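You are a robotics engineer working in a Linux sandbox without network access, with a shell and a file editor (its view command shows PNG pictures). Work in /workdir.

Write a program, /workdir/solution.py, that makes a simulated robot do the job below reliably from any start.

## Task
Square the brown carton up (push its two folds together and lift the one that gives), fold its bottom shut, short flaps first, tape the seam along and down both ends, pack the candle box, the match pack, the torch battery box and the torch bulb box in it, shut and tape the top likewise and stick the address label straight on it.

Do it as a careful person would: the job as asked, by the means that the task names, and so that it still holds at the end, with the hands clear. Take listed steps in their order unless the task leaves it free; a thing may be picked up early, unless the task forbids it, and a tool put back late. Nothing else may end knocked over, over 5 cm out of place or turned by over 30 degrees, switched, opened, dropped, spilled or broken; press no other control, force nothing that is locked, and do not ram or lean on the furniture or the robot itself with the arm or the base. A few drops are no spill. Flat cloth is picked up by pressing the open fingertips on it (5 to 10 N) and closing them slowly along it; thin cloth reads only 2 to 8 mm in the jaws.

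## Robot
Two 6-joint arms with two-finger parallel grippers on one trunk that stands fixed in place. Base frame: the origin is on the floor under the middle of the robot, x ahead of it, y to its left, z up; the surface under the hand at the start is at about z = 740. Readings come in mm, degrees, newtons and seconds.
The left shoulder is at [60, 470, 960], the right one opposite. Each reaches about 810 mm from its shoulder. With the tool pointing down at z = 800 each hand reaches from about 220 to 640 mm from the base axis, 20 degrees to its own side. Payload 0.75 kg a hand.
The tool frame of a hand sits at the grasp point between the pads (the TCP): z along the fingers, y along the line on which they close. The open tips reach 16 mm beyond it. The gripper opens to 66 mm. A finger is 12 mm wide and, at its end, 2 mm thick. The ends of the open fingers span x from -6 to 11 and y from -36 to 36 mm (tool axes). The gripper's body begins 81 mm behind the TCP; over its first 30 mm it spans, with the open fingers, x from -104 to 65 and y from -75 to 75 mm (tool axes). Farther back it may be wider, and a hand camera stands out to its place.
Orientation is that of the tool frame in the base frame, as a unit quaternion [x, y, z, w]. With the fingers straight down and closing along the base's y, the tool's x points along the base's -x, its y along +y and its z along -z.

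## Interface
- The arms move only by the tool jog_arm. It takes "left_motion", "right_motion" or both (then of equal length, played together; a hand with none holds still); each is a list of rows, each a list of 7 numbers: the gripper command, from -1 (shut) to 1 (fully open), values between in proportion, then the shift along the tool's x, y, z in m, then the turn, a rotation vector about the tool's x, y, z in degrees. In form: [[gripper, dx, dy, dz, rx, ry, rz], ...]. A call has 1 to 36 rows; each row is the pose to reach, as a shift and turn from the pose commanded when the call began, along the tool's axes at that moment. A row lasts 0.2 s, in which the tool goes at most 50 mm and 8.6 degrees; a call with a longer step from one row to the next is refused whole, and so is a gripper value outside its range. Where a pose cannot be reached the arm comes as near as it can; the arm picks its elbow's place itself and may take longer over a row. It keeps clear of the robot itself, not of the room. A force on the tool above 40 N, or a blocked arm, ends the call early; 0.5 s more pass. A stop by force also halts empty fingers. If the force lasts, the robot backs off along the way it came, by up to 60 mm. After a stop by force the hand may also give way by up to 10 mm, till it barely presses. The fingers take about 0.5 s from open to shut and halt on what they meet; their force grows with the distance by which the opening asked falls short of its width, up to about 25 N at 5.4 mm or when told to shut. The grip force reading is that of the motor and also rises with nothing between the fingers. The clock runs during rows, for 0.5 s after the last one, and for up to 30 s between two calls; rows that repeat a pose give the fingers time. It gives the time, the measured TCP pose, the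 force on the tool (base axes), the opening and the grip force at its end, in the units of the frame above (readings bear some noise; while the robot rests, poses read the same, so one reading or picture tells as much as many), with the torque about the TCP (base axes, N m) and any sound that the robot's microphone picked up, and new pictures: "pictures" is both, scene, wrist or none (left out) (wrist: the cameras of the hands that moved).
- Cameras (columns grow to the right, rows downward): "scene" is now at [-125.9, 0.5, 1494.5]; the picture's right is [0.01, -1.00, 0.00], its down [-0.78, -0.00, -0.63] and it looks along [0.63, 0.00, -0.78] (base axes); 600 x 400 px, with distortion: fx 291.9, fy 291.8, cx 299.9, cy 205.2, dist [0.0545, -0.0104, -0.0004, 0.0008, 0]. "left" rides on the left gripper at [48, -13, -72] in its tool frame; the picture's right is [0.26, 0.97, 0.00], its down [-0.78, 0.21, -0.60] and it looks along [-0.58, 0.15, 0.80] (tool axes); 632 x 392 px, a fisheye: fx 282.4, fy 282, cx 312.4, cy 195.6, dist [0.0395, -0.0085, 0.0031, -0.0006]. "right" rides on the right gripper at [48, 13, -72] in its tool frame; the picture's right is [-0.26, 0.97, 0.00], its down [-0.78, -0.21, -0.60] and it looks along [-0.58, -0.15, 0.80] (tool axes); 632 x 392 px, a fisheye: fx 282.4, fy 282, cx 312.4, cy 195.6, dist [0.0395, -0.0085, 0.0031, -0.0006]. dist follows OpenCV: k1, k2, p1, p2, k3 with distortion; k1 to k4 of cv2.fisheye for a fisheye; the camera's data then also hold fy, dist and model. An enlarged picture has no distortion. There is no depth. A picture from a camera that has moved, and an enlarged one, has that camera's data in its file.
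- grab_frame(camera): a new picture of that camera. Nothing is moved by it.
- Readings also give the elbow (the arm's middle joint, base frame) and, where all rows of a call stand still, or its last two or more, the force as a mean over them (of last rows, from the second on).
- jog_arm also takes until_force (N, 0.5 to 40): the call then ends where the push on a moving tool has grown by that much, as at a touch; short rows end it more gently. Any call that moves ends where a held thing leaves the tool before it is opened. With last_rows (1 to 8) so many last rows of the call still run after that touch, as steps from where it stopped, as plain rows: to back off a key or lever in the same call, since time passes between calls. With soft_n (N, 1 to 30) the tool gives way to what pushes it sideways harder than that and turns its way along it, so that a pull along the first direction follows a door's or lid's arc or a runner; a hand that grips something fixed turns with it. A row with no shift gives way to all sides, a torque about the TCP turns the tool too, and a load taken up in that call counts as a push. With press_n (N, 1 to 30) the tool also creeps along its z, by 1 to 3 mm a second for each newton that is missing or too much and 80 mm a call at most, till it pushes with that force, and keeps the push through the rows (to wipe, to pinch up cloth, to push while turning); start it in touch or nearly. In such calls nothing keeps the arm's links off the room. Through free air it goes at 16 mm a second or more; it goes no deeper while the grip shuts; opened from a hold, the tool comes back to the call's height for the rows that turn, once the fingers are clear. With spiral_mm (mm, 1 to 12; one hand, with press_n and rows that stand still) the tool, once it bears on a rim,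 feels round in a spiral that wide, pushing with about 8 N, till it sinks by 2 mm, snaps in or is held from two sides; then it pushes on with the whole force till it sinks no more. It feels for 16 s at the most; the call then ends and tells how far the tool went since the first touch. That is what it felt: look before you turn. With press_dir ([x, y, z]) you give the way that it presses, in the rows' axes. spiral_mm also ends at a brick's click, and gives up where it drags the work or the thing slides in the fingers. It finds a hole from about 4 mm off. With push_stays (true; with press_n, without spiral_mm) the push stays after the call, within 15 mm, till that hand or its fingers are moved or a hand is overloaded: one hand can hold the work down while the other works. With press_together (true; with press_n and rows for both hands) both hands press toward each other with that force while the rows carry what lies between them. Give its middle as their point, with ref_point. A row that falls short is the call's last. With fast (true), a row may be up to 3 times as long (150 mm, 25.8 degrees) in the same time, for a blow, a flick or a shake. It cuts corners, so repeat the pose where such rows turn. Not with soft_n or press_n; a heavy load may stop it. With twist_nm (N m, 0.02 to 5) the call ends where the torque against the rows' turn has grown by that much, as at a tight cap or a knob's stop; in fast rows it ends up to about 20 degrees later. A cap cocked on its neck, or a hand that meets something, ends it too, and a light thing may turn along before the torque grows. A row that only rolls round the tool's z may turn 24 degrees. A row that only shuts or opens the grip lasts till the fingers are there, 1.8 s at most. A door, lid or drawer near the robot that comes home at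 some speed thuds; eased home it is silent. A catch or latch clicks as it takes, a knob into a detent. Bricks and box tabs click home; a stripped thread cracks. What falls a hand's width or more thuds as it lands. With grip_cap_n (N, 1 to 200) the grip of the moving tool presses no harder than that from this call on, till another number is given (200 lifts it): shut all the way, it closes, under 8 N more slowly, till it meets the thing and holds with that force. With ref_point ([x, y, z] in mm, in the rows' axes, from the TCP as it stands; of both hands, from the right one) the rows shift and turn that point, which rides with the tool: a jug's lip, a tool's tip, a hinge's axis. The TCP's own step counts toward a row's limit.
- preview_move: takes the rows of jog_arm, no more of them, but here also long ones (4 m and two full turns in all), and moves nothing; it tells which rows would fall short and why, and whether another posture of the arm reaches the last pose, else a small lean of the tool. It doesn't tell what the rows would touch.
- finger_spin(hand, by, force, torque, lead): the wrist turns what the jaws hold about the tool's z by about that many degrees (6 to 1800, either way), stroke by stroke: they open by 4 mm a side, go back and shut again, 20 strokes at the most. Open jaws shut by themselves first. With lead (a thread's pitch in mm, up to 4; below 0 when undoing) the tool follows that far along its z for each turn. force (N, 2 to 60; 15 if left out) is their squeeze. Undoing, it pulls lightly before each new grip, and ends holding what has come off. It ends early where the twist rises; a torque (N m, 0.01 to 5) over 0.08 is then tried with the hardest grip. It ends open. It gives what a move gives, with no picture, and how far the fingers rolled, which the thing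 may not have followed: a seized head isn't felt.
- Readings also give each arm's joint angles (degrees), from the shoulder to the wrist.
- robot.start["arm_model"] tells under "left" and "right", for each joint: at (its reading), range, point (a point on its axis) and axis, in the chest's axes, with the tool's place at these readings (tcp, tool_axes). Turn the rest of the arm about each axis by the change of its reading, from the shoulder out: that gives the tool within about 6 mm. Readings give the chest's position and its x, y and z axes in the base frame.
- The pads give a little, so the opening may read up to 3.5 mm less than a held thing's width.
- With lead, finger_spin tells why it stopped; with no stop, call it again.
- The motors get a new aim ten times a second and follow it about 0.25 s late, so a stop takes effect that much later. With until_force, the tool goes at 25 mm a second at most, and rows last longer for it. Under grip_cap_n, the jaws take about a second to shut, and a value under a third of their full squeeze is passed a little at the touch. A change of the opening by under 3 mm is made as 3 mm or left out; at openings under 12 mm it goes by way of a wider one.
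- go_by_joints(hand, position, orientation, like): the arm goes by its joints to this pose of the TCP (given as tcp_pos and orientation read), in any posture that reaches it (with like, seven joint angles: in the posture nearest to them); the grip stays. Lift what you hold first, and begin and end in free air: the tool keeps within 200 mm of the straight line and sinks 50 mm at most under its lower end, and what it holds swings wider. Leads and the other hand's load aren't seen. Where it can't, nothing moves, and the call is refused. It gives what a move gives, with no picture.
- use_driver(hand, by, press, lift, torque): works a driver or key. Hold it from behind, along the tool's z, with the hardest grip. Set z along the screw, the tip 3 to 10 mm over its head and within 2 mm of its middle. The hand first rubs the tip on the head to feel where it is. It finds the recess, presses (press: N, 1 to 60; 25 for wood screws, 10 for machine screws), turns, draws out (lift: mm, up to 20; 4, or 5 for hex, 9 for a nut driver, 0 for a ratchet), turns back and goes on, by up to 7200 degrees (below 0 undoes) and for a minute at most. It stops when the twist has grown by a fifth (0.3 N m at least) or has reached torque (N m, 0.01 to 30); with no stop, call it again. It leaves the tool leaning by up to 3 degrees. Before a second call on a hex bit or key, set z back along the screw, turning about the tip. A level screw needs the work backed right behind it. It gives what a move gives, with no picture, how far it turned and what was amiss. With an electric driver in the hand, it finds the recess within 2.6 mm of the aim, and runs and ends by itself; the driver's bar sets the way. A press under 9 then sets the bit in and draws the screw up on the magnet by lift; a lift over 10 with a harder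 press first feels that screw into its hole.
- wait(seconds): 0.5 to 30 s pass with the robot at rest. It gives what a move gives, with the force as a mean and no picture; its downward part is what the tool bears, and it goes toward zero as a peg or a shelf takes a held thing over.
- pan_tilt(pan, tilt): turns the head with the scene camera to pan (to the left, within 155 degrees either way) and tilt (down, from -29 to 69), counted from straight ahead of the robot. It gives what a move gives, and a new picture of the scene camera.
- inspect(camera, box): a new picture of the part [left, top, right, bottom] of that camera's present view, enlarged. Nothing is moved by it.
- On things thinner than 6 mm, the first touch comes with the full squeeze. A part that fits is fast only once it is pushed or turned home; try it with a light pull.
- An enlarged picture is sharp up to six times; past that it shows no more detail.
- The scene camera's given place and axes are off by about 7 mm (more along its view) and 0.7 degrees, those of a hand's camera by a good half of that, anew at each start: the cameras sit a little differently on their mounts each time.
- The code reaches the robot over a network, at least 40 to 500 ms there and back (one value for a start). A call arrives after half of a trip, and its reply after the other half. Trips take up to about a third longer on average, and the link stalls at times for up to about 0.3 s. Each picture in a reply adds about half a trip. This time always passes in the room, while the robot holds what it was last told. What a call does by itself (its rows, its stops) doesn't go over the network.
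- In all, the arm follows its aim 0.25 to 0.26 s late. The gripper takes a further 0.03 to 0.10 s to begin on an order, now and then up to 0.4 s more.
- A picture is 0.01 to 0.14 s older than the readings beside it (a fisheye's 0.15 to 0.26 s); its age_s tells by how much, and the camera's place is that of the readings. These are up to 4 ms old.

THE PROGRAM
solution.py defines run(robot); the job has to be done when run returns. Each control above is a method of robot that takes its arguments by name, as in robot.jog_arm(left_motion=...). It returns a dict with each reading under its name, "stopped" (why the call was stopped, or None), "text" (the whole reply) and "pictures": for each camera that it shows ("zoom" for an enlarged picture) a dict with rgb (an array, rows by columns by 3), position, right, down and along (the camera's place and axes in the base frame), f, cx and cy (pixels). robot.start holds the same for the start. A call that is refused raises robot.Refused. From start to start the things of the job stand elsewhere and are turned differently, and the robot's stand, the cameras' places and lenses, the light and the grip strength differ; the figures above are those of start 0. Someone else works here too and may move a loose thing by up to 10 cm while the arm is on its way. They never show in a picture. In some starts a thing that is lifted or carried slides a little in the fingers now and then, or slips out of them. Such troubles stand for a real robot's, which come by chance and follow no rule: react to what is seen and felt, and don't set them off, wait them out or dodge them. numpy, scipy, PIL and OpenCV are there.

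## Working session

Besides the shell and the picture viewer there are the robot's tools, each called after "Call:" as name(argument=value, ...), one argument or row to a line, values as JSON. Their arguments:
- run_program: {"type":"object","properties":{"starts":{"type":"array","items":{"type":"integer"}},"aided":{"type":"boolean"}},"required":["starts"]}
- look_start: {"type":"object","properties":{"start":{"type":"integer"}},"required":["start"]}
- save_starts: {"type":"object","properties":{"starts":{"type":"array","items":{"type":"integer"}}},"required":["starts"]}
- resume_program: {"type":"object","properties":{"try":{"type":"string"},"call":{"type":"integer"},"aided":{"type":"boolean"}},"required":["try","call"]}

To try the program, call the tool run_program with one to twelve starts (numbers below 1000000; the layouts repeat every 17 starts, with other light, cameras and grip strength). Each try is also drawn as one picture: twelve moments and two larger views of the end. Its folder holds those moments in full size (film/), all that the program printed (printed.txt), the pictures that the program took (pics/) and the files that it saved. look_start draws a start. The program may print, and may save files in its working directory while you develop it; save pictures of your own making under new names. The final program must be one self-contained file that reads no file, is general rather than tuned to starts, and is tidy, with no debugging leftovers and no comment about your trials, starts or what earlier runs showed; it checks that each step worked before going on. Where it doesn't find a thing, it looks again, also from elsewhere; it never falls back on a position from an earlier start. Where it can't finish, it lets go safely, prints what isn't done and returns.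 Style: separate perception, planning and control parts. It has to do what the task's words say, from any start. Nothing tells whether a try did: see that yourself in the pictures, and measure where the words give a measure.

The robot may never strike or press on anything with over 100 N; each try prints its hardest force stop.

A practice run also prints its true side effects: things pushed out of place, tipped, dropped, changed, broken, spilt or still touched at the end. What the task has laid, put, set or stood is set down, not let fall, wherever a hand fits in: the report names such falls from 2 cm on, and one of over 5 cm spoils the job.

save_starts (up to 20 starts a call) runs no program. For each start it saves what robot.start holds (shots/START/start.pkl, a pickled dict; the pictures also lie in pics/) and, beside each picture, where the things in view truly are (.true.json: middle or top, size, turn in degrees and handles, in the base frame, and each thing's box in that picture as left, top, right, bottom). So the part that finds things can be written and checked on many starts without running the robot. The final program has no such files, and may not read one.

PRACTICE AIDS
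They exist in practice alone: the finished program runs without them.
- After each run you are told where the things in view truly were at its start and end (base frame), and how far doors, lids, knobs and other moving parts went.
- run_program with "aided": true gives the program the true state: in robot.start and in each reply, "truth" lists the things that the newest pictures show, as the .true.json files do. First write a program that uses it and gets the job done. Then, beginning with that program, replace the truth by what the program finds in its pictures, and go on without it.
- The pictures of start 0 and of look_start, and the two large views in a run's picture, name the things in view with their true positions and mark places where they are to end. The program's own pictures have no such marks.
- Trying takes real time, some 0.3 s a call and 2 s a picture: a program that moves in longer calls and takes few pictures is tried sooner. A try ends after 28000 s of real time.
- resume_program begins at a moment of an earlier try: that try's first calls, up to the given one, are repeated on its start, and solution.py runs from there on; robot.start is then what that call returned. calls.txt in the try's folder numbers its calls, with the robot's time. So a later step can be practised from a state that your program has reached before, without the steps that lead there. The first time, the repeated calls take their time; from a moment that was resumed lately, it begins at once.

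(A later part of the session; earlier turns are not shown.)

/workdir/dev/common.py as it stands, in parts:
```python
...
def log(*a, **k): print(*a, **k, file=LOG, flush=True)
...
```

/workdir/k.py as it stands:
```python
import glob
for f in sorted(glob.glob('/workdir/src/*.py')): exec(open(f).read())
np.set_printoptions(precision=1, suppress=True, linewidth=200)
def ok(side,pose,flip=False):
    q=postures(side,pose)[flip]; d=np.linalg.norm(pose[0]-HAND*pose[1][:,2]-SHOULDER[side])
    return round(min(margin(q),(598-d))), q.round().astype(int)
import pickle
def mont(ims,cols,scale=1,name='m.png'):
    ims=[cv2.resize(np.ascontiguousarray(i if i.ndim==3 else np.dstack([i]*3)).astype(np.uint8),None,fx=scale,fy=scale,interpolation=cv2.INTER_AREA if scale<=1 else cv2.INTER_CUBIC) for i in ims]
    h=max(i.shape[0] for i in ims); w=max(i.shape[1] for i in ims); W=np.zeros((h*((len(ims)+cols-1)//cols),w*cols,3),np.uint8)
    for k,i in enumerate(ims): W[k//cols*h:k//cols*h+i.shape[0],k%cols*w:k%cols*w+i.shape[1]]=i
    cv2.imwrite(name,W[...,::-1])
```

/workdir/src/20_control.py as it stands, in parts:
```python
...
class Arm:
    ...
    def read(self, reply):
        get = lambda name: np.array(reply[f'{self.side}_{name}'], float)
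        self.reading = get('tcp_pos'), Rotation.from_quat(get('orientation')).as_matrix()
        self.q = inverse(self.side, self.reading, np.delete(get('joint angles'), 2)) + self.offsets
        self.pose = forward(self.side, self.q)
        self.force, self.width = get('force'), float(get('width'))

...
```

```bash
cd /workdir && cat dev/common.py all.sh s.sh f.sh v.sh
```

```text
# ---- development aids
import pickle, base64
np.set_printoptions(precision=1, suppress=True, linewidth=200)
def ii(v): return '(' + ','.join('%d' % round(x) for x in v) + ')'
class Counted:
    def __init__(s, robot, n): s.r = robot; s.n = n; s.start = robot.start; s.Refused = robot.Refused; s.truth = {}; s.scene = None; s.note(robot.start)
    def note(s, r):
        s.reply = r
        if r.get('truth'): s.truth = {t['name'].replace('brown carton ', ''): t for t in r['truth']}
    def __getattr__(s, name):
        def f(**k):
            r = getattr(s.r, name)(**k); s.note(r)
            s.n += 1
            if r.get('stopped') or 'short by' in r['text']: log('  !#%d' % s.n, str(r.get('stopped'))[:110], [l[:140] for l in r['text'].split('\n') if 'short by' in l])
            if r.get('sound'): log('  SOUND #%d' % s.n, r['sound'])
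            if 'pan_tilt' == name: s.scene = r['pictures']['scene']
            return r
        return f
LOG = open('log.txt', 'w')
def log(*a, **k): print(*a, **k, file=LOG, flush=True)
def begin(robot, make):
    global RB
    if STATE is None:
        RB = Counted(robot, CALL0); return make(RB)
    n, job = pickle.loads(base64.b64decode(STATE)); RB = Counted(robot, n)
    Arm.lead = np.zeros(3); Site.carton = None
    return restore(job)
def restore(d):
    if isinstance(d, tuple) and len(d) == 3 and d[0] == 'OBJ':
        if d[2] is None: return MADE[d[1][1]]
        o = object.__new__(globals()[d[1][0]]); MADE[d[1][1]] = o; o.__dict__.update({k: restore(v) for k, v in d[2].items()}); return o
    if isinstance(d, str) and d == 'ROBOT': return RB
    if isinstance(d, dict): return {k: restore(v) for k, v in d.items()}
    if isinstance(d, list): return [restore(v) for v in d]
    return d
MADE = {}
def flat(o, seen):
    if isinstance(o, Counted): return 'ROBOT'
    if type(o).__name__ in globals() and hasattr(o, '__dict__') and not callable(o):
        key = (type(o).__name__, id(o))
        if key in seen: return ('OBJ', key, None)
        seen.add(key); return ('OBJ', key, {k: flat(v, seen) for k, v in o.__dict__.items()})
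    if isinstance(o, dict): return {k: flat(v, seen) for k, v in o.items()}
    if isinstance(o, list): return [flat(v, seen) for v in o]
    return o
def mark(tag, job):
    pickle.dump((RB.n, flat(job, set())), open('state_%s.pkl' % tag, 'wb')); log('== %s @%d' % (tag, RB.n))
def tline():
    o = []
    for n, t in sorted(RB.truth.items()):
        if 'moves' in t:
            if t['now'] != 0: o.append('%s=%d' % (''.join(x[0] for x in n.split()), t['now']))
        elif n == 'brown carton' or 'gun' in n: o.append('%s %s y%d t%s' % (n.split()[-1], ii(t['centre']), t.get('yaw'), t.get('tilt')))
    return '; '.join(o)
def peek(p, half=55, tag=''):
    if RB.scene is None: RB.scene = RB.grab_frame(camera='scene')['pictures']['scene']
    c = RB.scene; d = np.array(p, float) - c['position']
    u = c['cx'] + c['f'] * (d @ c['right']) / (d @ c['along']); v = c['cy'] + c['f'] * (d @ c['down']) / (d @ c['along'])
    u = min(max(u, half * 1.5), 600 - half * 1.5); v = min(max(v, half), 400 - half)
    RB.inspect(camera='scene', box=[int(x) for x in (u - half * 1.5, v - half, u + half * 1.5, v + half)]); log('   [%s]' % tag, tline())
def arms(tag, *a):
    log('#%d %s' % (RB.n, tag), ' | '.join('%s p%s e%s F%s w%.1f' % (x.side[0], ii(x.pose[0]), ii(x.error()), ii(x.force), x.width) for x in a))
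def guarded(f):
    def run(robot):
        try: f(robot)
        except Exception:
            if 'THE_JOB' in globals() and THE_JOB.carton: peek(THE_JOB.carton.at(0, 0, 90), 75, 'end')
            import traceback, sys; e = sys.exc_info(); log('FAIL', repr(e[1])[:200], '<', ' < '.join('%s:%d' % (f.name, f.lineno) for f in traceback.extract_tb(e[2])[::-1][:5]))
    return run
def side_look(c, target, at, az):
    d = unit(target - at); lean = 90 + np.degrees(np.arcsin(d[2])) - 17
    R = tilt(azimuth(d) + az, lean); return at - R @ vec(48, -13, -72), R
def wpeek(side, p, half=50):
    a = getattr(CTL, side); R = a.pose[1]; sg = 1 if side == 'left' else -1
    o = a.pose[0] + R @ vec(48, -13 * sg, -72); r = R @ vec(.26 * sg, .97, 0); dn = R @ vec(-.78, .21 * sg, -.6); al = R @ vec(-.58, .15 * sg, .8)
    d = unit(p - o); th = np.arccos(d @ al); k = 282 * th / np.sin(th); u = 312 + k * (d @ r); v = 196 + k * (d @ dn)
    u = min(max(u, half * 1.5), 632 - half * 1.5); v = min(max(v, half), 392 - half)
    RB.inspect(camera=side, box=[int(x) for x in (u - half * 1.5, v - half, u + half * 1.5, v + half)])
def tcarton():
    t = RB.truth['brown carton']; return t
def tframe():
    RB.grab_frame(camera='scene'); t = RB.truth['brown carton']; i = RB.truth.get('inside')
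    return Frame(vec(*t['centre']) + 82 * heading(t['yaw'] + 90), t['yaw'])
def tnow():
    RB.grab_frame(camera='scene'); t = RB.truth['brown carton']; i = RB.truth.get('inside', {}); return '%s y%d t%d in %s' % (ii(t['centre']), t['yaw'], t['tilt'], ii(i.get('top', [0])))
SEEN = [0]
def seen(view, model, values, outline, stray):
    im = np.uint8(np.clip(view.rgb * 118, 0, 255)); w, n = view.outline(model.shape(values))
    if len(n):
        for p in w @ view.project(np.vstack(model.shape(values))): cv2.circle(im, tuple(np.int32(p * 16)), 16, (255, 0, 255), -1, shift=4)
    cv2.imwrite('s%04d.jpg' % RB.n, im[..., ::-1])
    t = RB.truth.get({'tape gun': 'red tape gun', 'carton': 'brown carton'}.get(model.name, model.name))
    log('   #%d see %s %s q%.2f %.2f' % (RB.n, model.name, ii(values), outline, stray), '|', tline() if model.name == 'carton' else t and '%s %s t%s' % (ii(t['centre']), t['yaw'], t['tilt']))
def peek(p, half=55, tag=''):
    v = JOB().eyes.look([np.array([p])], half * 2.9); cv2.imwrite('s%04d.jpg' % RB.n, np.uint8(np.clip(v.rgb * 118, 0, 255))[..., ::-1]); log('   #%d [%s]' % (RB.n, tag), tline())
def JOB(): return THE_JOB
def play(robot, *steps):
    global THE_JOB
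    THE_JOB = job = begin(robot, lambda r: Job(Control(r)))
    if STATE is None: mark('surveyed', job); log('work', job.site.work.centre, job.site.table.min(0), job.site.table.max(0))
    for step in steps:
        step(job); mark(step.__name__ + ('2' if not job.site.boxes and step.__name__ in ('fold_short_flaps', 'close_long_flaps', 'tape_seam') else ''), job)

def tnow():
    RB.grab_frame(camera='scene'); return ' '.join(x for x in tline().split('; ') if not x.startswith(('gun', 'bw', 'rw')) and x.split('=')[-1] not in ('0', '1', '-1'))

def resync(job):
    for a in (job.control.left, job.control.right): job.control.settle(a); a.trim *= 0

def leaflet(job):
    peek(job.label.at(0, 0, 60), 30); peek(vec(660,-230,830),60); peek(vec(660,-330,790),30)

def tlabel(job):
    t = RB.truth.get('address label'); log('   label', t and (ii(job.carton.local(vec(*t['centre']))), round(wrap(t['yaw'] - job.carton.yaw + 90, 180), 1), t['tilt'], t.get('foot_top_z')), RB.truth.get('label feeder', {}).get('centre'))
#!/bin/bash
cd /workdir; ./s.sh "clear_work_place, square_up, stand_up, lock_tube, fold_short_flaps, close_long_flaps, tape_seam, turn_over, flare, pack, fold_short_flaps, close_long_flaps, tape_seam, take_label, lay_label"
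#!/bin/bash
# s.sh "step,step" [RUN TAG]
cd /workdir; printf '@guarded\ndef run(robot): play(robot, %s)\n' "$1" > dev/m.py; ./b.sh m $2 $3
#!/bin/bash
# f.sh RUN_START [N] [W]: tail of a log without the noise
cd /workdir; sed -E 's/(gun \([^)]*\) y[-0-9]* t0|[bf]bf=9[01]|[br]w=[0-9]+);? ?//g; s/np.float64//g; s/[]['"'"']//g' runs/$1/log.txt | tail -${2:-14} | cut -c1-${3:-170}
#!/bin/bash
# [R=run] [N= W=] v.sh COLS SCALE K [SKIP]: log + montage of the last K own pictures of the last run
cd /workdir; d=$(ls -d runs/${R}* | tail -1); cut -c1-${W:-190} $d/log.txt | tail -${N:-60}
[ -n "$1" ] && python3 - $1 $2 $(ls $d/s*.jpg | head -n -${4:-0} | tail -$3) <<'E'
import sys,cv2
exec(open('k.py').read())
mont([cv2.putText(cv2.imread(f),f[-8:-4],(4,24),0,.8,(0,255,255),2)[...,::-1] for f in sys.argv[3:]],int(sys.argv[1]),float(sys.argv[2]))
E
```

```bash
cd /workdir && grep -n "==" runs/100_start7/log.txt; awk '/== turn_over/,/== flare/' runs/100_start7/log.txt | sed -E 's/(gun \([^)]*\) y[-0-9]* t0|[bf]bf=9[01]|[br]w=[0-9]+);? ?//g; s/np.float64//g; s/[]['"'"']//g' | cut -c1-190
```

```text
8:== surveyed @57
19:== clear_work_place @103
53:== square_up @158
58:== stand_up @167
61:== lock_tube @175
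90:== fold_short_flaps @237
121:== close_long_flaps @305
175:== tape_seam @416
191:== turn_over @457
204:== flare @487
241:== pack @636
266:== fold_short_flaps2 @697
== turn_over @457
   #460 see carton (350,-188,-44,-2,-4,3,0,-2,0) q1.00 0.01 | btf=0; carton (405,-125,792) y-43 t90; ftf=0; ltf=0; lw=87; rtf=4; 
   (0,58,-7) 330, 330 ((-1,2,4), -1), ((-1,-13,1), 0) btf=-9 carton (403,-124,792) y-44 t90 ftf=-7 lw=87 rtf=4
   (-20,58,-7) 330, 314 ((-1,-2,-3), 0), ((2,12,-9), -1) btf=-27 carton (406,-126,792) y-44 t90 ftf=-37 lw=87 rtf=4
   (-40,58,-7) 300, 187 ((-1,1,2), 3), ((-2,-6,-3), -1) btf=-34 carton (399,-129,792) y-44 t90 ftf=-42 lw=87 rtf=4
   (-55,58,-7) 320, 220 ((1,1,-1), 5), ((-2,-12,2), 3) btf=-52 carton (399,-129,792) y-44 t90 ftf=-48 lw=87 rtf=4
   (-55,58,-7) 316, 312 ((1,-4,-3), 0), ((5,37,-5), 2) btf=-25 carton (371,-180,792) y-53 t90 ftf=-29 lw=87 rbf=94 rtf=4
   (-70,58,-7) 265, 150 ((0,-1,-1), 6), ((-2,2,-6), 3) btf=-29 carton (371,-181,793) y-53 t90 ftf=-29 lw=87 rbf=94 rtf=4
   (-82,58,-7) 250, 150 ((-1,2,1), 6), ((-2,-3,-2), 4) btf=-30 carton (372,-189,797) y-55 t92 ftf=-29 lw=87 rbf=94 rtf=4
   (-50,58,-15) 258, 150 ((0,3,1), -8), ((1,-5,5), -7) btf=-25 carton (372,-193,792) y-56 t90 ftf=-29 lw=87 rbf=94 rtf=4
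   (-30,100,-25) 258, 150 ((1,-1,0), -6), ((2,-2,3), -6) btf=-25 carton (372,-193,792) y-56 t90 ftf=-29 lw=87 rbf=94 rtf=4
   (-20,150,-25) 258, 150 ((2,-1,1), -6), ((3,-1,-1), -7) btf=-25 carton (372,-193,792) y-56 t90 ftf=-29 lw=87 rbf=94 rtf=4
   #487 see carton (304,-242,-56,-2,-6,3,-27,-32,0) q1.00 0.00 | btf=-25; carton (372,-193,792) y-56 t90; ftf=-29; ltf=0; rbf=94; rtf=4; 
== flare @487
```

```bash
cd /workdir && cat src/45_tape.py src/55_label.py
```

```text
# --------------------------------------------------------------- steps: tape

HALF_SEAM = 118.                    # from the middle of the closed carton to the outside of an end wall
WALL_FORCE, TOP_FORCE = 5.5, 9      # N on the roller


class Taping:
    """Runs the gun in the right hand up the right end wall, along the seam and down the left end wall.

    The roller's place is (s, z): along the seam and above the top. The gun's slope is how far it
    leans, with its handle behind the roller (positive) or ahead of it."""

    def __init__(self, job):
        self.job, self.control, self.arm = job, job.control, job.control.right
        self.top, self.way = job.carton.at(0, 0, job.height + 2), -job.carton.e1
        self.across, self.aside, self.level = np.cross(self.way, Z), 0., ROLLER

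    def pose(self, s, z, slope):
        nose = sin(slope) * self.way - cos(slope) * Z
        blade = -sin(slope) * Z - cos(slope) * self.way
        return self.job.hold.hand(self.top + s * self.way + z * Z + self.aside * self.across,
                                  np.column_stack([nose, blade, np.cross(nose, blade)]))

    def hanging(self):
        """Beside the carton, high enough for the gun to be swung about."""
        return self.pose(-190, TABLE + BOTTOM_UP + 50 - self.top[2], 10)

    def place(self):
        d = self.arm.point(self.job.hold.roller) - self.top
        return d @ self.way, d[2]

    def roll(self, s, z, slope, towards, force=WALL_FORCE):
        """Moves the roller to a place while it pushes; returns where it got to."""
        self.arm.push = force * towards, self.job.hold.roller
        cut = self.control.move({self.arm: [self.pose(s, z, slope)]}, speed=4, turn=2.5, free=False)
        log('   roll %.0f %.0f %.0f' % (s, z, slope), '-> %.1f %.1f y %.1f' % (*self.place(), (self.arm.point(self.job.hold.roller) - self.top) @ np.cross(self.way, Z)), ii(self.arm.force), 'w %.1f' % self.arm.width)
        if cut or not holds_gun(self.arm):
            raise Failed(f'the tape gun was stopped or lost: {cut}')
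        self.aside -= .5 * (self.arm.point(self.job.hold.roller) - self.top) @ self.across
        return self.place()

    def up_right_wall(self, slope=40):
        wall = -HALF_SEAM - ROLLER
        self.control.reach({self.arm: [self.pose(wall - 45, 10, slope)]}, speed=12, turn=4)
        self.job.see_hold()
        self.control.reach({self.arm: [self.pose(wall - 45, 0, slope), self.pose(wall - 30, -62, slope)]}, speed=12, turn=4)
        self.control.reach({self.arm: [self.pose(wall - 20, -62, slope)]}, speed=5)
        if not self.control.creep(self.arm, self.way, 40, self.job.hold.roller):
            raise Failed('the roller did not meet the right wall')
        wall = self.place()[0]
        for height in (-62, -58, -44, -30, -16):
            s, z = self.roll(wall, height, slope, self.way)
            if s > wall + 16:
                raise Failed('the carton gave way to the roller')
        pressed, height = s, -10
        while s < pressed + 7:
            height += 3
            s, z = self.roll(wall, height, slope, self.way)
            if height > 30:
                raise Failed('the roller did not get over the top edge')
        self.arm.goal = self.pose(s, z, slope)
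        self.level = self.roll(s + 5, z - 3, slope, -Z, 2)[1]
        for ahead, slope, force in ((8, 30, 3), (10, 18, 4.5), (13, 6, 6.5)):
            self.level = self.roll(s + ahead, self.level, slope, -Z, force)[1]

    def along_top(self, end, start_slope, end_slope):
        start = self.place()[0]
        count = int((end - start) / 20) + 1
        for k in np.arange(1, count + 1) / count:
            slope = start_slope + (end_slope - start_slope) * k
            _, z = self.roll(start + (end - start) * k, self.level, slope, -Z, TOP_FORCE)
            if abs(z - self.level) > 12:
                raise Failed('the roller left the top')

    def down_left_wall(self):
        """The blade would catch the edge, so the gun swings round it in the air. Raising the handle cuts the tape."""
        s, z = self.place()
        self.aside = 0.
        clear = HALF_SEAM + ROLLER + 23
        self.control.go({self.arm: [self.pose(s + 8, z + 18, -10), self.pose(clear - 15, z + 22, -45),
                                    self.pose(clear, z + 10, -70)]}, speed=10, turn=4)
        self.control.reach({self.arm: [self.pose(clear, z - 20, -70)]}, speed=8)
        if not self.control.creep(self.arm, -self.way, 45, self.job.hold.roller):
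            raise Failed('the roller did not meet the left wall')
        wall, level = self.place()[0], z
        for depth, slope in ((20, -70), (24, -70), (40, -70), (56, -67), (72, -63), (72, -56), (72, -48), (72, -40)):
            s, z = self.roll(wall, level - depth, slope, -self.way, WALL_FORCE if slope < -60 else 4)
            if s < wall - 20:
                raise Failed('the carton gave way to the roller')
        self.aside = 0.
        self.control.go({self.arm: [self.pose(wall + 40, z, -50), self.pose(wall + 40, 50, -50)]}, speed=10)


# -------------------------------------------------------------- steps: label

LABEL_HELD = -40        # the fingertips' place along the label, whose first 23 mm stand out over the feeder


class LabelGrasp:
    """The left jaws above and below the near end of a label; the hand dips towards it and may be turned aside."""

    def __init__(self, turn, dip):
        self.turn, self.dip = turn, dip

    def pose(self, label, height, back=0, nose_up=0):
        R = rot(label.e1, nose_up) @ tilt(label.yaw + 90 + self.turn, 90 - self.dip, -90)
        return by_tip(label.at(0, LABEL_HELD - back, height), R)


def label_spot(carton):
    """The label lies along the carton, as the leaflet shows it."""
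    return Frame(carton.at(0, 28), carton.yaw - 90)


def plan_label_grasp(label, carton):
    def merit(grasp):
        taking = [grasp.pose(label, LABEL[2], back) for back in (0, 45)]
        reach = min(freedom('left', pose) for pose in (*taking, grasp.pose(label_spot(carton), UPRIGHT + 60, 0, 10)))
        room = min(clearance('left', pose, [Block(carton, (240, 170, UPRIGHT + 5))]) for pose in taking)
        return min(3 * reach, room, 15) - abs(grasp.turn) / 10 - grasp.dip / 10

    return max((LabelGrasp(*choice) for choice in product((0, -5, -10, -15, -20), (20, 27, 34))), key=merit)


def take_label(job):
    control, arm = job.control, job.control.left
    control.park(arm)
    job.label = job.see(LabelModel(), job.label)
    for _ in range(4):
        before, grasp = job.label, plan_label_grasp(job.label, job.carton); log('grasp', grasp.turn, grasp.dip)
        control.travel(arm, grasp.pose(before, LABEL[2], 45), TABLE + 240, .2)
        job.label = job.see(LabelModel(), before)
        if control.is_parked(arm) or not job.label.is_near(before, 10, 6):
            continue
        control.reach({arm: [grasp.pose(job.label, LABEL[2], 45)]}, within=1.5)
        control.move({arm: [grasp.pose(job.label, LABEL[2])]}, speed=8, free=False, pause=1)
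        control.grip(arm, -1, 5, grip_cap_n=FULL_GRIP); arms('shut', arm); peek(job.label.at(0, 0, 75), 35)
        control.go({arm: [grasp.pose(job.label, LABEL[2] + up, back) for up, back in ((10, 3), (30, 15), (60, 40), (150, 50))]},
                   speed=8, free=False); arms('up', arm); peek(arm.point() + job.label.e2 * 40, 35); tlabel(job)
        job.label_grasp = grasp
        return
    raise Failed('the label could not be taken')


def pressing_label(job, s):
    return by_tip(label_spot(job.carton).at(0, s, job.height + 2), tilt(job.carton.yaw + 180, 20))


def lay_label(job):
    control, left, right, grasp = job.control, job.control.left, job.control.right, job.label_grasp
    spot, top = label_spot(job.see_standing(held=True)), job.height + 2
    control.travel(left, grasp.pose(spot, top + 75, -9, 10), TABLE + 230)
    control.reach({left: [grasp.pose(spot, top + 75, -9, 10)]}, within=1.5); peek(spot.at(0, 0, top + 30), 35); tlabel(job)
    for angle in (25, 17, 9, 0):
        control.go({left: [grasp.pose(spot, top + 4 + 97 * sin(angle), 97 * (cos(angle) - 1), .55 * angle - 4)]}, speed=5, free=False)
        arms('lay', left); peek(spot.at(0, 0, top + 10), 35); tlabel(job)
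    control.travel(right, shifted(pressing_label(job, 20), Z * 40), TABLE + 220, .6)
    control.reach({right: [shifted(pressing_label(job, 20), Z * 16)]})
    control.press(right, 10); peek(spot.at(0, 0, top + 10), 35); tlabel(job)
    control.go({left: [(*shifted(left.goal, Z * 3), -.75)]}, free=False, pause=4); arms('open', left); peek(spot.at(0, 0, top + 10), 35); tlabel(job)
    control.go({left: [shifted(left.goal, spot.e2 * -40)]}, free=False, speed=5); arms('out', left); peek(spot.at(0, 0, top + 10), 35); tlabel(job)
    control.lift_off(left, Z * 50 - spot.e2 * 30)
    control.park(left)
    for s in (-15, -45, 45):
        control.lift_off(right, Z * 25); peek(spot.at(0, 0, top + 10), 35); tlabel(job)
        control.reach({right: [shifted(pressing_label(job, s), Z * up) for up in (25, 12)]})
        control.press(right, 10)
    control.lift_off(right, Z * 60)
    control.park(right); peek(spot.at(0, 0, top + 10), 35); tlabel(job)
```

```bash
cd /workdir && cat > g.sh <<'E'
#!/bin/bash
# g.sh RUN_START FROM TO [W]: part of a log between two marks
cd /workdir; awk "/== $2 /{f=1} f{print} /== $3 /{if(f)exit}" runs/$1/log.txt | sed -E 's/(gun \([^)]*\) y[-0-9]* t0|[bflr]bf=9[01]|[br]w=[0-9]+|[a-z]+=0\b);? ?//g; s/np.float64//g; s/[]['"'"']//g; s/carton /c/g; s/  +/ /g' | cut -c1-${4:-170}
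E
chmod +x g.sh; ./g.sh 100_start11 tape_seam zzz; echo; ./g.sh 100_start2 turn_over flare; echo;  ./g.sh 100_start7 tape_seam turn_over
```

```text
== tape_seam @412
 #413 see c(360,-192,-42,1,88,88,90,90,5) q0.96 0.01 | btf=2; c(311,-253,871) y-42 t90; lbf=94; lw=89; rbf=95
 press 7 6.6 (282,-188,925) (0,2,1) (-1,5,8)
#427 lean 20 l p(273,-174,933) e(-3,1,0) F(3,-5,18) w0.0
 #428 see c(360,-192,-42,1,88,88,90,90,5) q0.95 0.01 | c(311,-253,871) y-42 t90; ftf=3; lbf=93; lw=89; rbf=95; 
#431 in r p(392,-333,772) e(9,-12,2) F(15,-5,-7) w32.5 | l p(272,-174,933) e(-3,1,0) F(3,-4,19) w0.0
c(302,-248,871) y-43 t90 ftf=3 lbf=93 lw=89 rbf=95
#433 sway r p(389,-327,772) e(6,-7,2) F(13,-3,-6) w32.5 | l p(274,-167,934) e(-1,4,1) F(0,0,10) w0.0
c(297,-244,871) y-44 t90 ftf=3 lbf=93 lw=89 rbf=95
#435 in r p(381,-320,770) e(6,-7,2) F(13,-2,-6) w32.5 | l p(274,-167,933) e(-1,4,0) F(0,2,11) w0.0
c(287,-237,871) y-45 t90 ftf=3 lbf=93 lw=89 rbf=95
#437 pinch r p(380,-320,770) e(5,-7,2) F(10,-3,-5) w0.0
 #441 see c(339,-179,-44,1,88,88,90,90,5) q0.99 0.01 | c(287,-237,871) y-45 t90; ftf=3; lbf=93; lw=89; rbf=95; 
 press 6 6.2 (260,-172,926) (0,1,0) (0,-1,7)
#454 lean 20 l p(253,-158,933) e(-1,2,0) F(2,1,23) w0.0
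 #455 see c(338,-180,-44,1,88,88,90,90,6) q0.99 0.01 | c(286,-238,871) y-45 t90; ftf=4; lbf=93; lw=89; rbf=95; 
#458 in r p(370,-327,773) e(15,-16,3) F(16,-7,-6) w33.2 | l p(254,-157,933) e(-1,2,0) F(1,4,23) w0.0
c(285,-237,871) y-45 t90 ftf=4 lbf=93 lw=89 rbf=95
#460 sway r p(365,-319,773) e(10,-9,3) F(10,-4,-6) w32.9 | l p(253,-151,934) e(-4,3,1) F(2,-5,12) w0.0
c(277,-231,871) y-46 t90 ftf=4 lbf=93 lw=89 rbf=95
#462 in r p(351,-308,770) e(7,-8,1) F(11,-3,-6) w32.9 | l p(253,-151,934) e(-4,3,1) F(2,-3,12) w0.0
c(263,-219,871) y-47 t90 ftf=4 lbf=93 lw=89 rbf=95
#464 pinch r p(350,-308,770) e(6,-7,1) F(7,-3,-5) w0.0
 #468 see c(318,-163,-47,1,88,88,90,90,4) q0.98 0.01 | c(264,-218,871) y-47 t90; ftf=3; lbf=93; lw=89; rbf=95; 
 press 8 6.6 (241,-155,926) (0,-2,4) (-1,1,6)
#483 lean 20 l p(235,-142,934) e(0,0,0) F(0,2,21) w0.0
 #484 see c(318,-163,-47,1,88,88,90,90,4) q1.00 0.01 | c(264,-218,871) y-47 t90; ftf=3; lbf=93; lw=89; rbf=95; 
#487 in r p(335,-305,770) e(7,-11,0) F(12,-5,-7) w32.9 | l p(235,-142,934) e(-1,0,0) F(1,1,21) w0.0
c(255,-211,871) y-49 t90 ftf=3 lbf=93 lw=89 rbf=95
#489 in r p(332,-299,769) e(11,-16,-1) F(16,-8,-7) w32.9 | l p(235,-142,934) e(-1,0,0) F(1,2,21) w0.0
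c(250,-206,871) y-49 t90 ftf=3 lbf=93 lw=89 rbf=95
#491 pinch r p(328,-295,769) e(8,-13,-1) F(11,-5,-6) w0.0
 #495 see c(310,-140,-46,1,88,88,90,90,1) q0.99 0.01 | c(256,-196,871) y-46 t90; lbf=93; lw=89; rbf=95; 
 press 8 6.9 (231,-132,926) (-1,-1,4) (0,1,9)
#510 lean 20 l p(224,-118,934) e(-2,1,0) F(2,-5,23) w0.0
 #511 see c(310,-140,-46,1,88,88,90,90,1) q0.99 0.01 | c(256,-196,871) y-46 t90; lbf=93; lw=89; rbf=95; 
#514 in r p(327,-277,767) e(5,-7,-3) F(12,-2,-7) w32.9 | l p(224,-118,934) e(-2,1,0) F(0,-4,23) w0.0
c(256,-196,871) y-46 t90 lbf=93 lw=89 rbf=95
#516 in r p(325,-274,771) e(9,-13,0) F(12,-7,-6) w32.9 | l p(224,-118,934) e(-2,1,0) F(1,-5,24) w0.0
c(254,-194,873) y-46 t90 lbf=93 lw=89 rbf=95
#518 pinch r p(324,-274,771) e(9,-12,0) F(11,-8,1) w2.8
 #519 see c(310,-138,-46,1,88,88,90,90,0) q0.99 0.01 | c(254,-194,873) y-46 t90; lbf=93; lw=89; rbf=95; 
 !#521 None left hand out of reach, approached as far as the arm can: row 5 (row 5: joint 4, 6 at its end (1 is at the shoulder); short by 17.0 mm and 0
 #522 end c(251,-180,874) y-48 t90; lbf=93; lw=89; rbf=95; 
FAIL Failed(a move was cut short: out of reach) < go:330 < let_go:1528 < pinch_corner:1557 < lay_over:1568 < turn_over:1581

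== turn_over @432
 #435 see c(351,-185,-43,0,-3,4,-1,-1,0) q1.00 0.00 | btf=1; c(410,-126,792) y-43 t90; lw=89; rtf=6; 
 (0,58,-7) 330, 330 ((-1,1,2), 0), ((-3,-12,0), 0) btf=-12 c(409,-125,792) y-42 t90 ftf=-9 lw=89 rtf=6
 (-20,58,-7) 330, 323 ((-1,-5,-3), -1), ((2,16,-8), -2) btf=-30 c(413,-128,792) y-44 t90 ftf=-38 lw=89 rtf=6
 (-40,58,-7) 273, 158 ((1,0,2), 5), ((-1,-4,0), -1) btf=-38 c(410,-129,792) y-44 t90 ftf=-39 lw=89 rtf=6
 (-55,58,-7) 288, 195 ((0,-1,0), 6), ((-1,-10,6), 2) btf=-55 c(410,-129,792) y-44 t90 ftf=-45 lw=89 rtf=6
 (-55,58,-7) 281, 298 ((0,-1,-1), 5), ((-1,-4,3), 5) btf=-56 c(410,-129,792) y-44 t90 ftf=-51 lw=89 rtf=6
 (-70,58,-7) 261, 350 ((-1,0,-2), 7), ((1,30,-16), 4) btf=-37 c(384,-170,793) y-50 t90 ftf=-38 lw=89 rbf=94 rtf=6
 (-82,58,-7) 242, 150 ((-1,-1,-2), 7), ((1,0,-2), 2) btf=-38 c(377,-176,796) y-50 t91 ftf=-36 lw=89 rbf=94 rtf=6
 (-50,58,-15) 218, 150 ((0,2,1), -6), ((2,-4,4), -6) btf=-31 c(374,-178,792) y-50 t90 ftf=-36 lw=89 rbf=94 rtf=6
 (-30,100,-25) 218, 150 ((1,0,0), -6), ((1,-3,2), -6) btf=-31 c(374,-178,792) y-50 t90 ftf=-36 lw=89 rbf=94 rtf=6
 (-20,150,-25) 218, 150 ((0,-1,-1), -6), ((1,-3,-1), -5) btf=-31 c(374,-178,792) y-50 t90 ftf=-36 lw=89 rbf=94 rtf=6
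 #460 see c(310,-230,-50,0,-3,5,-33,-39,0) q1.00 0.00 | btf=-31; c(374,-178,792) y-50 t90; ftf=-36; rbf=93; rtf=6; 
== flare @460

== tape_seam @416
 #417 see c(364,-187,-40,2,88,88,90,90,2) q0.98 0.01 | btf=1; c(306,-246,871) y-40 t90; lw=87; rbf=96
 press 6 6.7 (283,-185,931) (-1,-1,5) (-1,6,9)
#430 lean 20 l p(274,-173,939) e(-3,-1,0) F(-1,5,22) w0.0
 #431 see c(363,-187,-40,2,88,88,90,90,2) q0.99 0.01 | c(306,-246,871) y-40 t90; ftf=2; lw=87; rbf=96; 
#434 in r p(395,-322,770) e(6,-7,0) F(13,-2,-8) w32.8 | l p(274,-173,939) e(-2,-1,0) F(-1,4,22) w0.0
c(306,-246,871) y-40 t90 ftf=2 lw=87 rbf=96
#436 in r p(390,-320,770) e(9,-13,1) F(17,-6,-9) w32.8 | l p(274,-173,939) e(-2,-1,0) F(-1,4,23) w0.0
c(304,-245,871) y-40 t90 lw=87 rbf=96
#438 pinch r p(389,-320,771) e(8,-13,1) F(16,-6,-2) w2.9
 #439 see c(361,-187,-41,2,88,88,90,90,2) q0.96 0.01 | c(303,-245,871) y-41 t90; ftf=1; lw=87; rbf=96; 
 #446 see c(422,-206,-92,92,0) q0.86 0.02 | c(461,-201,905) y-91 t180; rtf=4; 
 #449 see c(422,-206,-92,93,0) q0.74 0.01 | c(461,-201,905) y-91 t180; lw=87; rtf=4; 
#453 pinch r p(365,-200,918) e(0,1,2) F(-2,-5,4) w3.2
#454 stood r p(406,-127,897) e(-4,3,3) F(-8,-8,-1) w2.5
 #457 see c(350,-188,-44,-2,-4,3,1,-3,0) q1.00 0.01 | c(405,-125,792) y-43 t90; lw=87; rtf=4; 
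== turn_over @457
```

```bash
cd /workdir && ./g.sh 100_start10 square_up zzz | cut -c1-150; echo; ./g.sh 100_start7 pack fold_short_flaps2 | cut -c1-150
```

```text
== square_up @143
 #145 see c(377,-207,-87,82,0) q0.97 0.01 | c(376,-212,742) y-87 t0; lw=81; 
#148 pinch r p(282,-221,918) e(2,2,1) F(0,-3,4) w3.3
#149 stood r p(411,-132,971) e(1,-1,-1) F(-9,-9,-3) w2.6
 #152 see c(357,-190,-44,10,-1,1,-1,0,2) q0.97 0.06 | c(290,-242,871) y-44 t90; lw=79; 
== stand_up @152
 #154 see c(357,-190,-44,10,-1,1,-1,0,2) q0.97 0.06 | c(290,-242,871) y-44 t90; lw=79; 
#158 pinch r p(444,-267,984) e(0,2,-1) F(2,2,6) w2.6
== lock_tube @161
 #165 see c(365,-186,-47,3,-1,21,-2,1,1) q0.94 0.06 | bbf=-1; c(294,-237,871) y-48 t90; lw=82; rbf=19; 
 (20,68,5) 230 ((3,-1,0), 2), ((1,0,0), -1) c(297,-241,871) y-48 t90 lw=82 rbf=19
 (40,66,5) 228 ((0,0,3), 3), ((1,1,0), 1) bbf=-2 c(294,-247,871) y-43 t90 lbf=3 lw=82 rbf=36
 (60,60,5) 247 ((2,1,4), 11), ((-1,2,-4), -2) bbf=-6 c(295,-246,871) y-43 t90 lbf=3 lw=83 rbf=53
 (80,52,5) 288 ((-6,-2,-6), 7), ((1,0,1), -6) c(302,-253,871) y-44 t90 lw=87 rbf=85
 #177 see c(361,-193,-43,2,-2,80,-2,-2,2) q0.98 0.05 | bbf=-1; btf=1; c(302,-253,871) y-44 t90; lbf=1; lw=87; rbf=85; 
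#178 crease r p(445,-238,903) e(1,-2,-1) F(1,0,7) w66.0
 !#180 stopped in row 2 (right hand): the held thing left the tool; the commanded pose is now the measured one 
 !#181 stopped in row 2 (right hand): the held thing left the tool; the commanded pose is now the measured one 
#181 crease r p(459,-251,907) e(0,0,0) F(-1,0,0) w19.1
 #182 bbf=-1; c(300,-264,873) y-41 t90; lbf=1; lw=86; rbf=154; 
 #183 see c(359,-203,-40,2,-4,88,-2,-2,2) q0.99 0.07 | bbf=-1; c(300,-264,873) y-41 t90; lbf=1; lw=86; rbf=154; 
 (20,68,5) 230 ((0,1,1), -1) c(301,-276,872) y-38 t88 lbf=13 lw=84 rbf=154
 (40,66,5) 229 ((-2,-4,-1), 0) c(302,-280,871) y-37 t88 lbf=30 lw=84 rbf=154
 (60,60,5) 237 ((1,0,4), 4) c(302,-279,873) y-37 t90 fbf=-2 lbf=48 lw=84 rbf=154
 (80,52,5) 265 ((4,2,12), 15) c(302,-280,873) y-37 t90 fbf=-4 lbf=62 lw=85 rbf=153
 (80,52,5) 373 ((4,4,5), 15) c(303,-278,873) y-38 t90 fbf=-5 lbf=71 lw=86 rbf=153
 !#198 stopped in row 3 (right hand): the held thing left the tool; the commanded pose is now the measured one 
 #199 end bbf=-1; c(302,-276,873) y-37 t90; fbf=-1; lbf=116; lw=87; rbf=154; 
FAIL Failed(a move was cut short: stopped in row 3 (right hand): the held thing left the tool; the commanded pose is now the measured one) < go:330 < 

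== pack @636
 #640 see c(304,-237,-56,-2,-6,2,-27,-32,0) q1.00 0.02 | btf=-25; c(372,-189,792) y-56 t90; ftf=-29; lbf=89; lw=87; rbf=89; rtf=4; 
 (20,68,5) 230 ((-1,-2,-1), -3), ((3,-1,-2), 1) btf=-25 c(373,-193,792) y-57 t90 ftf=-29 lbf=89 ltf=4 lw=87 rbf=89 rtf=24
 (40,66,5) 221 ((1,-1,2), 6), ((0,1,0), -1) btf=-25 c(372,-190,792) y-56 t90 ftf=-29 lbf=89 ltf=3 lw=87 rbf=89 rtf=40
 (60,60,5) 235 ((-4,1,0), 7), ((-1,1,0), -4) btf=-25 c(372,-190,792) y-56 t90 ftf=-29 lbf=89 ltf=3 lw=87 rbf=89 rtf=63
 (80,52,5) 217 ((-4,1,1), 8), ((1,-2,4), 1) btf=-25 c(373,-191,792) y-56 t90 ftf=-29 lbf=89 ltf=3 lw=87 rbf=89 rtf=80
 #655 see c(305,-239,-56,-1,-6,80,-26,-33,0) q1.00 0.02 | btf=-25; c(373,-191,792) y-56 t90; fbf=89; ftf=-29; ltf=1; lw=87; rbf=89; rtf=80; 
#656 crease r p(374,-299,827) e(1,1,2) F(2,0,7) w65.7
#659 crease r p(383,-315,826) e(-1,1,1) F(-6,-3,2) w19.8
 #660 bbf=89; c(371,-189,792) y-57 t90; fbf=89; ftf=-29; ltf=1; lw=87; rbf=89; rtf=152; 
 #661 see c(302,-236,-56,-1,-6,88,-26,-33,0) q1.00 0.02 | bbf=89; c(371,-189,792) y-57 t90; fbf=89; ftf=-29; ltf=1; lw=87; rbf=89; rtf=152; 
 (20,68,5) 230 ((1,-2,-3), 0) bbf=89 c(372,-189,792) y-57 t90 fbf=89 ftf=-29 ltf=21 lw=87 rbf=89 rtf=152
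 (40,66,5) 209 ((0,-2,-3), 0) bbf=89 btf=-25 c(372,-189,792) y-57 t90 fbf=89 ftf=-29 ltf=40 lw=87 rbf=89 rtf=152
 (60,60,5) 186 ((1,-2,4), 2) btf=-25 c(372,-189,792) y-57 t90 fbf=89 ftf=-29 lbf=89 ltf=55 lw=87 rbf=89 rtf=152
 (80,52,5) 216 ((-1,1,-12), 5) c(372,-189,792) y-57 t90 fbf=89 ftf=-29 lbf=89 ltf=93 lw=87 rbf=89 rtf=152
 (100,50,5) 150 ((-1,1,2), 6) c(372,-189,792) y-57 t90 fbf=89 ftf=-29 lbf=89 ltf=98 lw=87 rbf=89 rtf=152
 (114,48,5) 165 ((1,1,10), 2) c(372,-189,792) y-57 t90 fbf=89 ftf=-29 lbf=89 ltf=103 lw=87 rbf=89 rtf=152
 (114,48,5) 262 ((-6,1,-7), 0) c(372,-189,792) y-57 t90 fbf=89 ftf=-29 lbf=89 ltf=130 lw=87 rbf=89 rtf=152
 (85,48,10) 177 ((3,-2,1), 0) btf=-25 c(372,-189,792) y-57 t90 fbf=89 ftf=-29 lbf=89 ltf=74 lw=87 rbf=89 rtf=152
 (50,50,60) 177 ((2,0,0), -1) bbf=89 c(372,-189,792) y-57 t90 fbf=89 ftf=-29 ltf=69 lw=87 rbf=89 rtf=152
 #684 see c(303,-237,-56,-1,70,88,-27,-32,0) q1.00 0.01 | bbf=89; btf=-25; c(372,-189,792) y-57 t90; fbf=89; ftf=-29; ltf=69; rbf=89; rtf=152; 
 #688 see c(303,-237,-56,-1,70,88,-27,-33,0) q1.00 0.01 | bbf=89; btf=-25; c(372,-189,792) y-57 t90; fbf=89; ftf=-29; lbf=89; ltf=69; lw=87; rtf=92
#691 crease r p(273,-146,826) e(0,1,1) F(1,2,6) w65.9
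#694 crease r p(268,-138,825) e(7,-6,0) F(0,-8,5) w35.8
 #695 bbf=89; btf=-25; c(372,-188,792) y-57 t90; fbf=89; ftf=-29; lbf=89; ltf=135; lw=87; rtf=92
== fold_short_flaps2 @697
```

```bash
cd /workdir && ./g.sh 100_start7 flare pack | grep -E "^(candle|torch|match)|set |!#" | cut -c1-150; ./g.sh 100_start2 flare pack | grep -E "^(candle|torch|match)|set |!#" | cut -c1-150; grep -n "PACKING =" -A4 src/38_plan.py; python3 - <<'E'
import cv2
exec(open('k.py').read())
import glob
fs=['runs/100_start7/s0640.jpg','runs/100_start7/s0695.jpg']+sorted(glob.glob('runs/100_start2/s*.jpg'))[-5:-4]
print(fs)
mont([cv2.imread(f)[...,::-1] for f in fs],3,.8)
E
```

```text
#503 set l p(270,75,766) e(2,-1,-1) F(-1,1,9) w38.7
#521 set r p(289,-216,777) e(0,2,1) F(2,1,7) w38.6
torch bulb box (-28,4,23) -0.563201695374886 8
#542 set l p(266,77,767) e(-2,2,-2) F(-1,1,7) w49.8
#560 set r p(319,-260,777) e(1,0,-1) F(2,0,6) w49.7
candle box (22,2,24) 0.4170269647404439 6
#581 set l p(267,77,761) e(-1,1,-2) F(-4,5,7) w50.4
#596 set r p(280,-260,811) e(0,0,3) F(1,1,5) w50.4
match pack (6,-34,56) 179.13574396831882 3
#615 set l p(267,76,760) e(-1,0,-4) F(0,-2,2) w53.8
#632 set r p(338,-217,811) e(0,0,2) F(1,2,3) w53.8
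torch battery box (1,40,57) 0.28900914144249157 4
#473 set r p(292,-207,777) e(0,1,1) F(1,2,4) w38.7
torch bulb box (-22,3,26) -0.1918777656771482 16
#493 set l p(281,70,769) e(-1,1,-1) F(1,0,2) w49.6
#509 set r p(325,-248,778) e(0,-1,0) F(1,2,4) w49.6
candle box (26,2,26) 0.8171125411347191 10
#525 set l p(281,74,762) e(-1,4,-2) F(-3,6,6) w50.6
#542 set r p(287,-250,809) e(0,0,1) F(1,2,4) w50.6
match pack (8,-31,60) 180.71330034922389 2
#561 set l p(281,73,763) e(-1,4,-1) F(-3,4,3) w53.8
#579 set r p(343,-205,810) e(0,-1,1) F(2,2,1) w53.8
torch battery box (7,48,60) -0.24546330328510635 14
73:PACKING = {'torch bulb box': (-28, 0, 7, 8), 'candle box': (23, 0, 7, 8),
74-           'match pack': (4, -35, 43, 2), 'torch battery box': (4, 41, 43, 15)}
75-LOWER_LAYER = 'torch bulb box', 'candle box'
76-
77-
['runs/100_start7/s0640.jpg', 'runs/100_start7/s0695.jpg', 'runs/100_start2/s0587.jpg']
```

View /workdir/m.png

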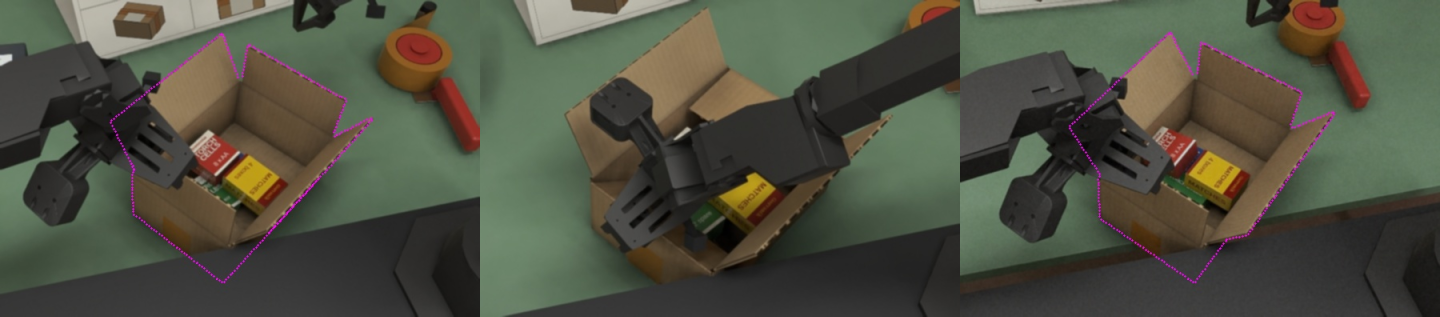

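```bash
cd /workdir && ls runs/100_start7 | grep -v "^s0" | head -30; ls runs/100_start7/pics | tail -4; ls runs/100_start7/pics | wc -l; sed -n 1,164p src/38_plan.py
```

```text
calls.txt
film
film.png
log.txt
pics
printed.txt
solution.py
state_clear_work_place.pkl
state_close_long_flaps.pkl
state_flare.pkl
state_fold_short_flaps.pkl
state_fold_short_flaps2.pkl
state_lock_tube.pkl
state_pack.pkl
state_square_up.pkl
state_stand_up.pkl
state_surveyed.pkl
state_tape_seam.pkl
state_turn_over.pkl
780_zoom.json
780_zoom.png
781_scene.json
781_scene.png
358

# ------------------------------------------------------------------ planning

FINGERS = [(x, y * (35 + (16 - z) / 4), z) for x in (-8, 12) for y in (-1, 1) for z in (16, -4, -30, -55)]
PALM = [*product((-22, 22), (-75, -38, 0, 38, 75), (-81, -111)), *product((-104, -65), (-24, 24), (-81, -135)),
        *product((40, 65), (-30, 30), (-62, -111)), *product((-35, 35), (-35, 35), (-150, -200))]
HAND_POINTS = np.array(FINGERS + PALM, float)


def freedom(side, pose):
    """Degrees or millimetres that a pose leaves to the arm's limits."""
    return min(margin(postures(side, pose)[0]) - 6, ARM_REACH - stretch(side, pose), stretch(side, pose) - 215)


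def clearance(side, pose, blocks):
    """How far the hand and the forearm stay from these blocks and from the robot's base plate."""
    wrist = pose[0] - HAND * pose[1][:, 2]
    q = postures(side, pose)[0] * MIRROR[side]
    forearm = rot(Z, q[0]) @ rot(Y, q[1] + q[2]) @ Z
    points = np.vstack([pose[0] + HAND_POINTS @ pose[1].T,
                        [wrist - k * forearm - 28 * Z for k in range(0, 301, 40)]])
    return min(block.distance(points) for block in [BASE_PLATE, *blocks])


class Grasp:
    """A way to take a box from above by its long sides. The hand leans along the box towards one end;
    for more reach it may be turned or canted against the box, which the closing jaws then set straight."""

    def __init__(self, side, end, lean, roll=0, turn=0, cant=0):
        self.side, self.end, self.lean, self.roll, self.turn, self.cant = side, end, lean, roll, turn, cant

    def holding(self, box, turn=0, cant=0):
        R = tilt(box.frame.yaw + 90 * self.end + turn, self.lean) @ rot(X, cant) @ rot(Z, self.roll)
        return by_tip(box.frame.at(0, 0, box.size[2] - 22), R, (2.5, 0, 14))

    def taking(self, box):
        return self.holding(box, self.turn, self.cant)

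    def cost(self):
        return abs(self.lean - 12) / 2 + abs(self.turn) + 2 * abs(self.cant) + self.roll / 30

    def fits(self, box):
        return box.size[0] / cos(self.turn) + 14 * sin(abs(self.turn)) + 20 * sin(abs(self.cant)) < 59

    def is_free(self, pose, blocks, room):
        return (all(freedom(self.side, shifted(pose, Z * up)) > 0 for up in (0, 70))
                and clearance(self.side, pose, blocks) > room)


def grasps(side):
    choices = product((1, -1), (12, 0, 22, 32, 42), (0, 180), (0, -11, 11, -22, 22, -32, 32), (0, -12, 12))
    return sorted((Grasp(side, *choice) for choice in choices), key=Grasp.cost)


def plan_transfer(side, box, places, blocks):
    """The plainest grasp that takes a box to one of these places, and that place; or None."""
    for room in (10, 3):
        for grasp in grasps(side):
            if grasp.fits(box) and grasp.is_free(grasp.taking(box), blocks, room):
                for place in places:
                    if grasp.is_free(grasp.holding(Block(place, box.size)), blocks, room):
                        return grasp, place
    return None


def dragging(side, box):
    """The pose in which the shut fingertips rest on a box."""
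    top = box.frame.at(0, 0, box.size[2])
    return by_tip(top, tilt(azimuth(top - SHOULDER[side]), 42))


# Across the middle of the carton, clear of the short flaps' sweep: s, t, height of the support, the hand's lean.
PACKING = {'torch bulb box': (-28, 0, 7, 8), 'candle box': (23, 0, 7, 8),
           'match pack': (4, -35, 43, 2), 'torch battery box': (4, 41, 43, 15)}
LOWER_LAYER = 'torch bulb box', 'candle box'


class Site:
    """Where on the table the work is done, and what stands about."""

    def __init__(self, table, feeder):
        self.table, self.feeder, self.boxes, self.carton = table, feeder, {}, None
        edge = next((x for x in range(200, 340) if self.on_table([(x, -300), (x, 80)], 0)), None)
        if edge is None:
            raise Failed('the table is out of reach')
        # Both hands reach the standing carton here, and the gun can pass over it.
        self.work = Frame((max(355, edge + 95), -190), -43)
        self.edge = edge
        # Here the left hand leaves a box for the right one, pointing to the right shoulder.
        x = max(268, edge + 42)
        relay = vec(x, SHOULDER['right'][1] + np.sqrt(584 ** 2 - (x - SHOULDER['right'][0]) ** 2), 0)
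        self.relay = Frame(relay, azimuth(relay - SHOULDER['right']) - 90)
        self.relay_zone = Block(self.relay, (110, 135, 200))
        self.zones = [self.relay_zone, Block(Frame((self.work.centre[0] + 10, -190), 0), (420, 380, 200))]

    def on_table(self, points, margin):
        return all(cv2.pointPolygonTest(self.table, (float(p[0]), float(p[1])), True) > margin for p in points)

    def blank_place(self, blank):
        """The nearest place at which both hands reach the folds of the flat carton."""
        x = np.clip(blank.centre[0], max(340, self.edge + 65), max(365, self.edge + 75))
        return Frame((x, np.clip(blank.centre[1], -228, -205)), np.clip(blank.yaw, -90, -80))

    def blocks(self, *but):
        boxes = [box for name, box in self.boxes.items() if name not in but]
        return [self.feeder, *boxes, *(self.carton_blocks() if self.carton else [])]

    def carton_blocks(self):
        frame = self.carton or self.work
        return [Block(frame, (240, 170, UPRIGHT + FLAP)), Block(frame, (234, 280, 165))]

    def at_relay(self):
        return [name for name, box in self.boxes.items() if np.linalg.norm(box.frame.centre - self.relay.centre) < 15]

    def relay_places(self, turns):
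        return [Frame(self.relay.centre, self.relay.yaw + turn + half) for turn in turns for half in (0, 180)]

    def parking_places(self, name):
        """Free places for a box on the left, the farthest left first, with the box about in line with the left arm."""
        box, blocks, places = self.boxes[name], self.blocks(name), []
        for y, x, turn in product(range(380, 59, -20), range(260, 561, 20), (0, -30, 30, 60, 90)):
            place = Block(Frame((x, y), azimuth(vec(x, y, 0) - SHOULDER['left']) + 90 + turn), box.size)
            if (self.on_table(place.corners(), 12) and all(place.gap(zone) > 9 for zone in self.zones)
                    and all(place.gap(block) > 27 for block in blocks)):
                places += [place.frame, Frame((x, y), place.frame.yaw + 180)]
                if len(places) > 24:
                    break
        return places

    def plan_relay(self, name):
        return plan_transfer('left', self.boxes[name], self.relay_places((0, -10, 10)),
                             self.blocks(name, *self.at_relay()) + self.carton_blocks())

    def plan_packing(self, name):
        box, options = self.boxes[name], [Grasp('right', end, PACKING[name][3]) for end in (1, -1)]
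        return next((grasp for grasp in options if grasp.is_free(grasp.taking(box), self.blocks(name), 0)), None)

    def in_the_way(self):
        """The boxes that lie in a zone or that the standing carton would shut in; one may wait at the relay."""
        waiting = self.at_relay()
        names = [name for name, box in self.boxes.items()
                 if name not in waiting and any(box.gap(zone) < 0 for zone in self.zones)]
        names = names or [name for name in self.boxes if not self.plan_relay(name)]
        return names + [name for name in waiting if names or name not in LOWER_LAYER]

    def plan_clearing(self, name):
        """Takes a box to the left, or with the right hand to where the left one gets it."""
        box, blocks = self.boxes[name], self.blocks(name)
        plans = [(plan_transfer('left', box, self.parking_places(name), blocks), 0)]
        if not self.at_relay() and all(self.relay_zone.gap(block) > 0 for block in blocks):
            plans.append((plan_transfer('right', box, self.relay_places((0, -20, 20, -45, 45, 90)), blocks), 20))
        plans = [(plan[0].cost() + detour, index, plan) for index, (plan, detour) in enumerate(plans) if plan]
        return min(plans)[2] if plans else None

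    def plan_drag(self, name):
        """For a box that no hand can take: the side whose hand can slide it nearer, and the shift; or None."""
        box, blocks = self.boxes[name], self.blocks(name)
        for length, turn, side in product((90, 60, 35), (0, -20, 20, -40, 40, -60, 60), SHOULDER):
            shift = heading(azimuth(SHOULDER[side] - box.frame.centre) + turn) * length
            way = [Block(Frame(box.frame.centre + shift * k, box.frame.yaw), box.size) for k in np.linspace(0, 1, 7)]
            if all(freedom(side, shifted(dragging(side, step), Z * 30)) > 0 and clearance(side, dragging(side, step), blocks) > 5
                   and all(step.gap(block) >= min(10, box.gap(block)) for block in blocks) for step in way):
                return side, shift
        return None
```

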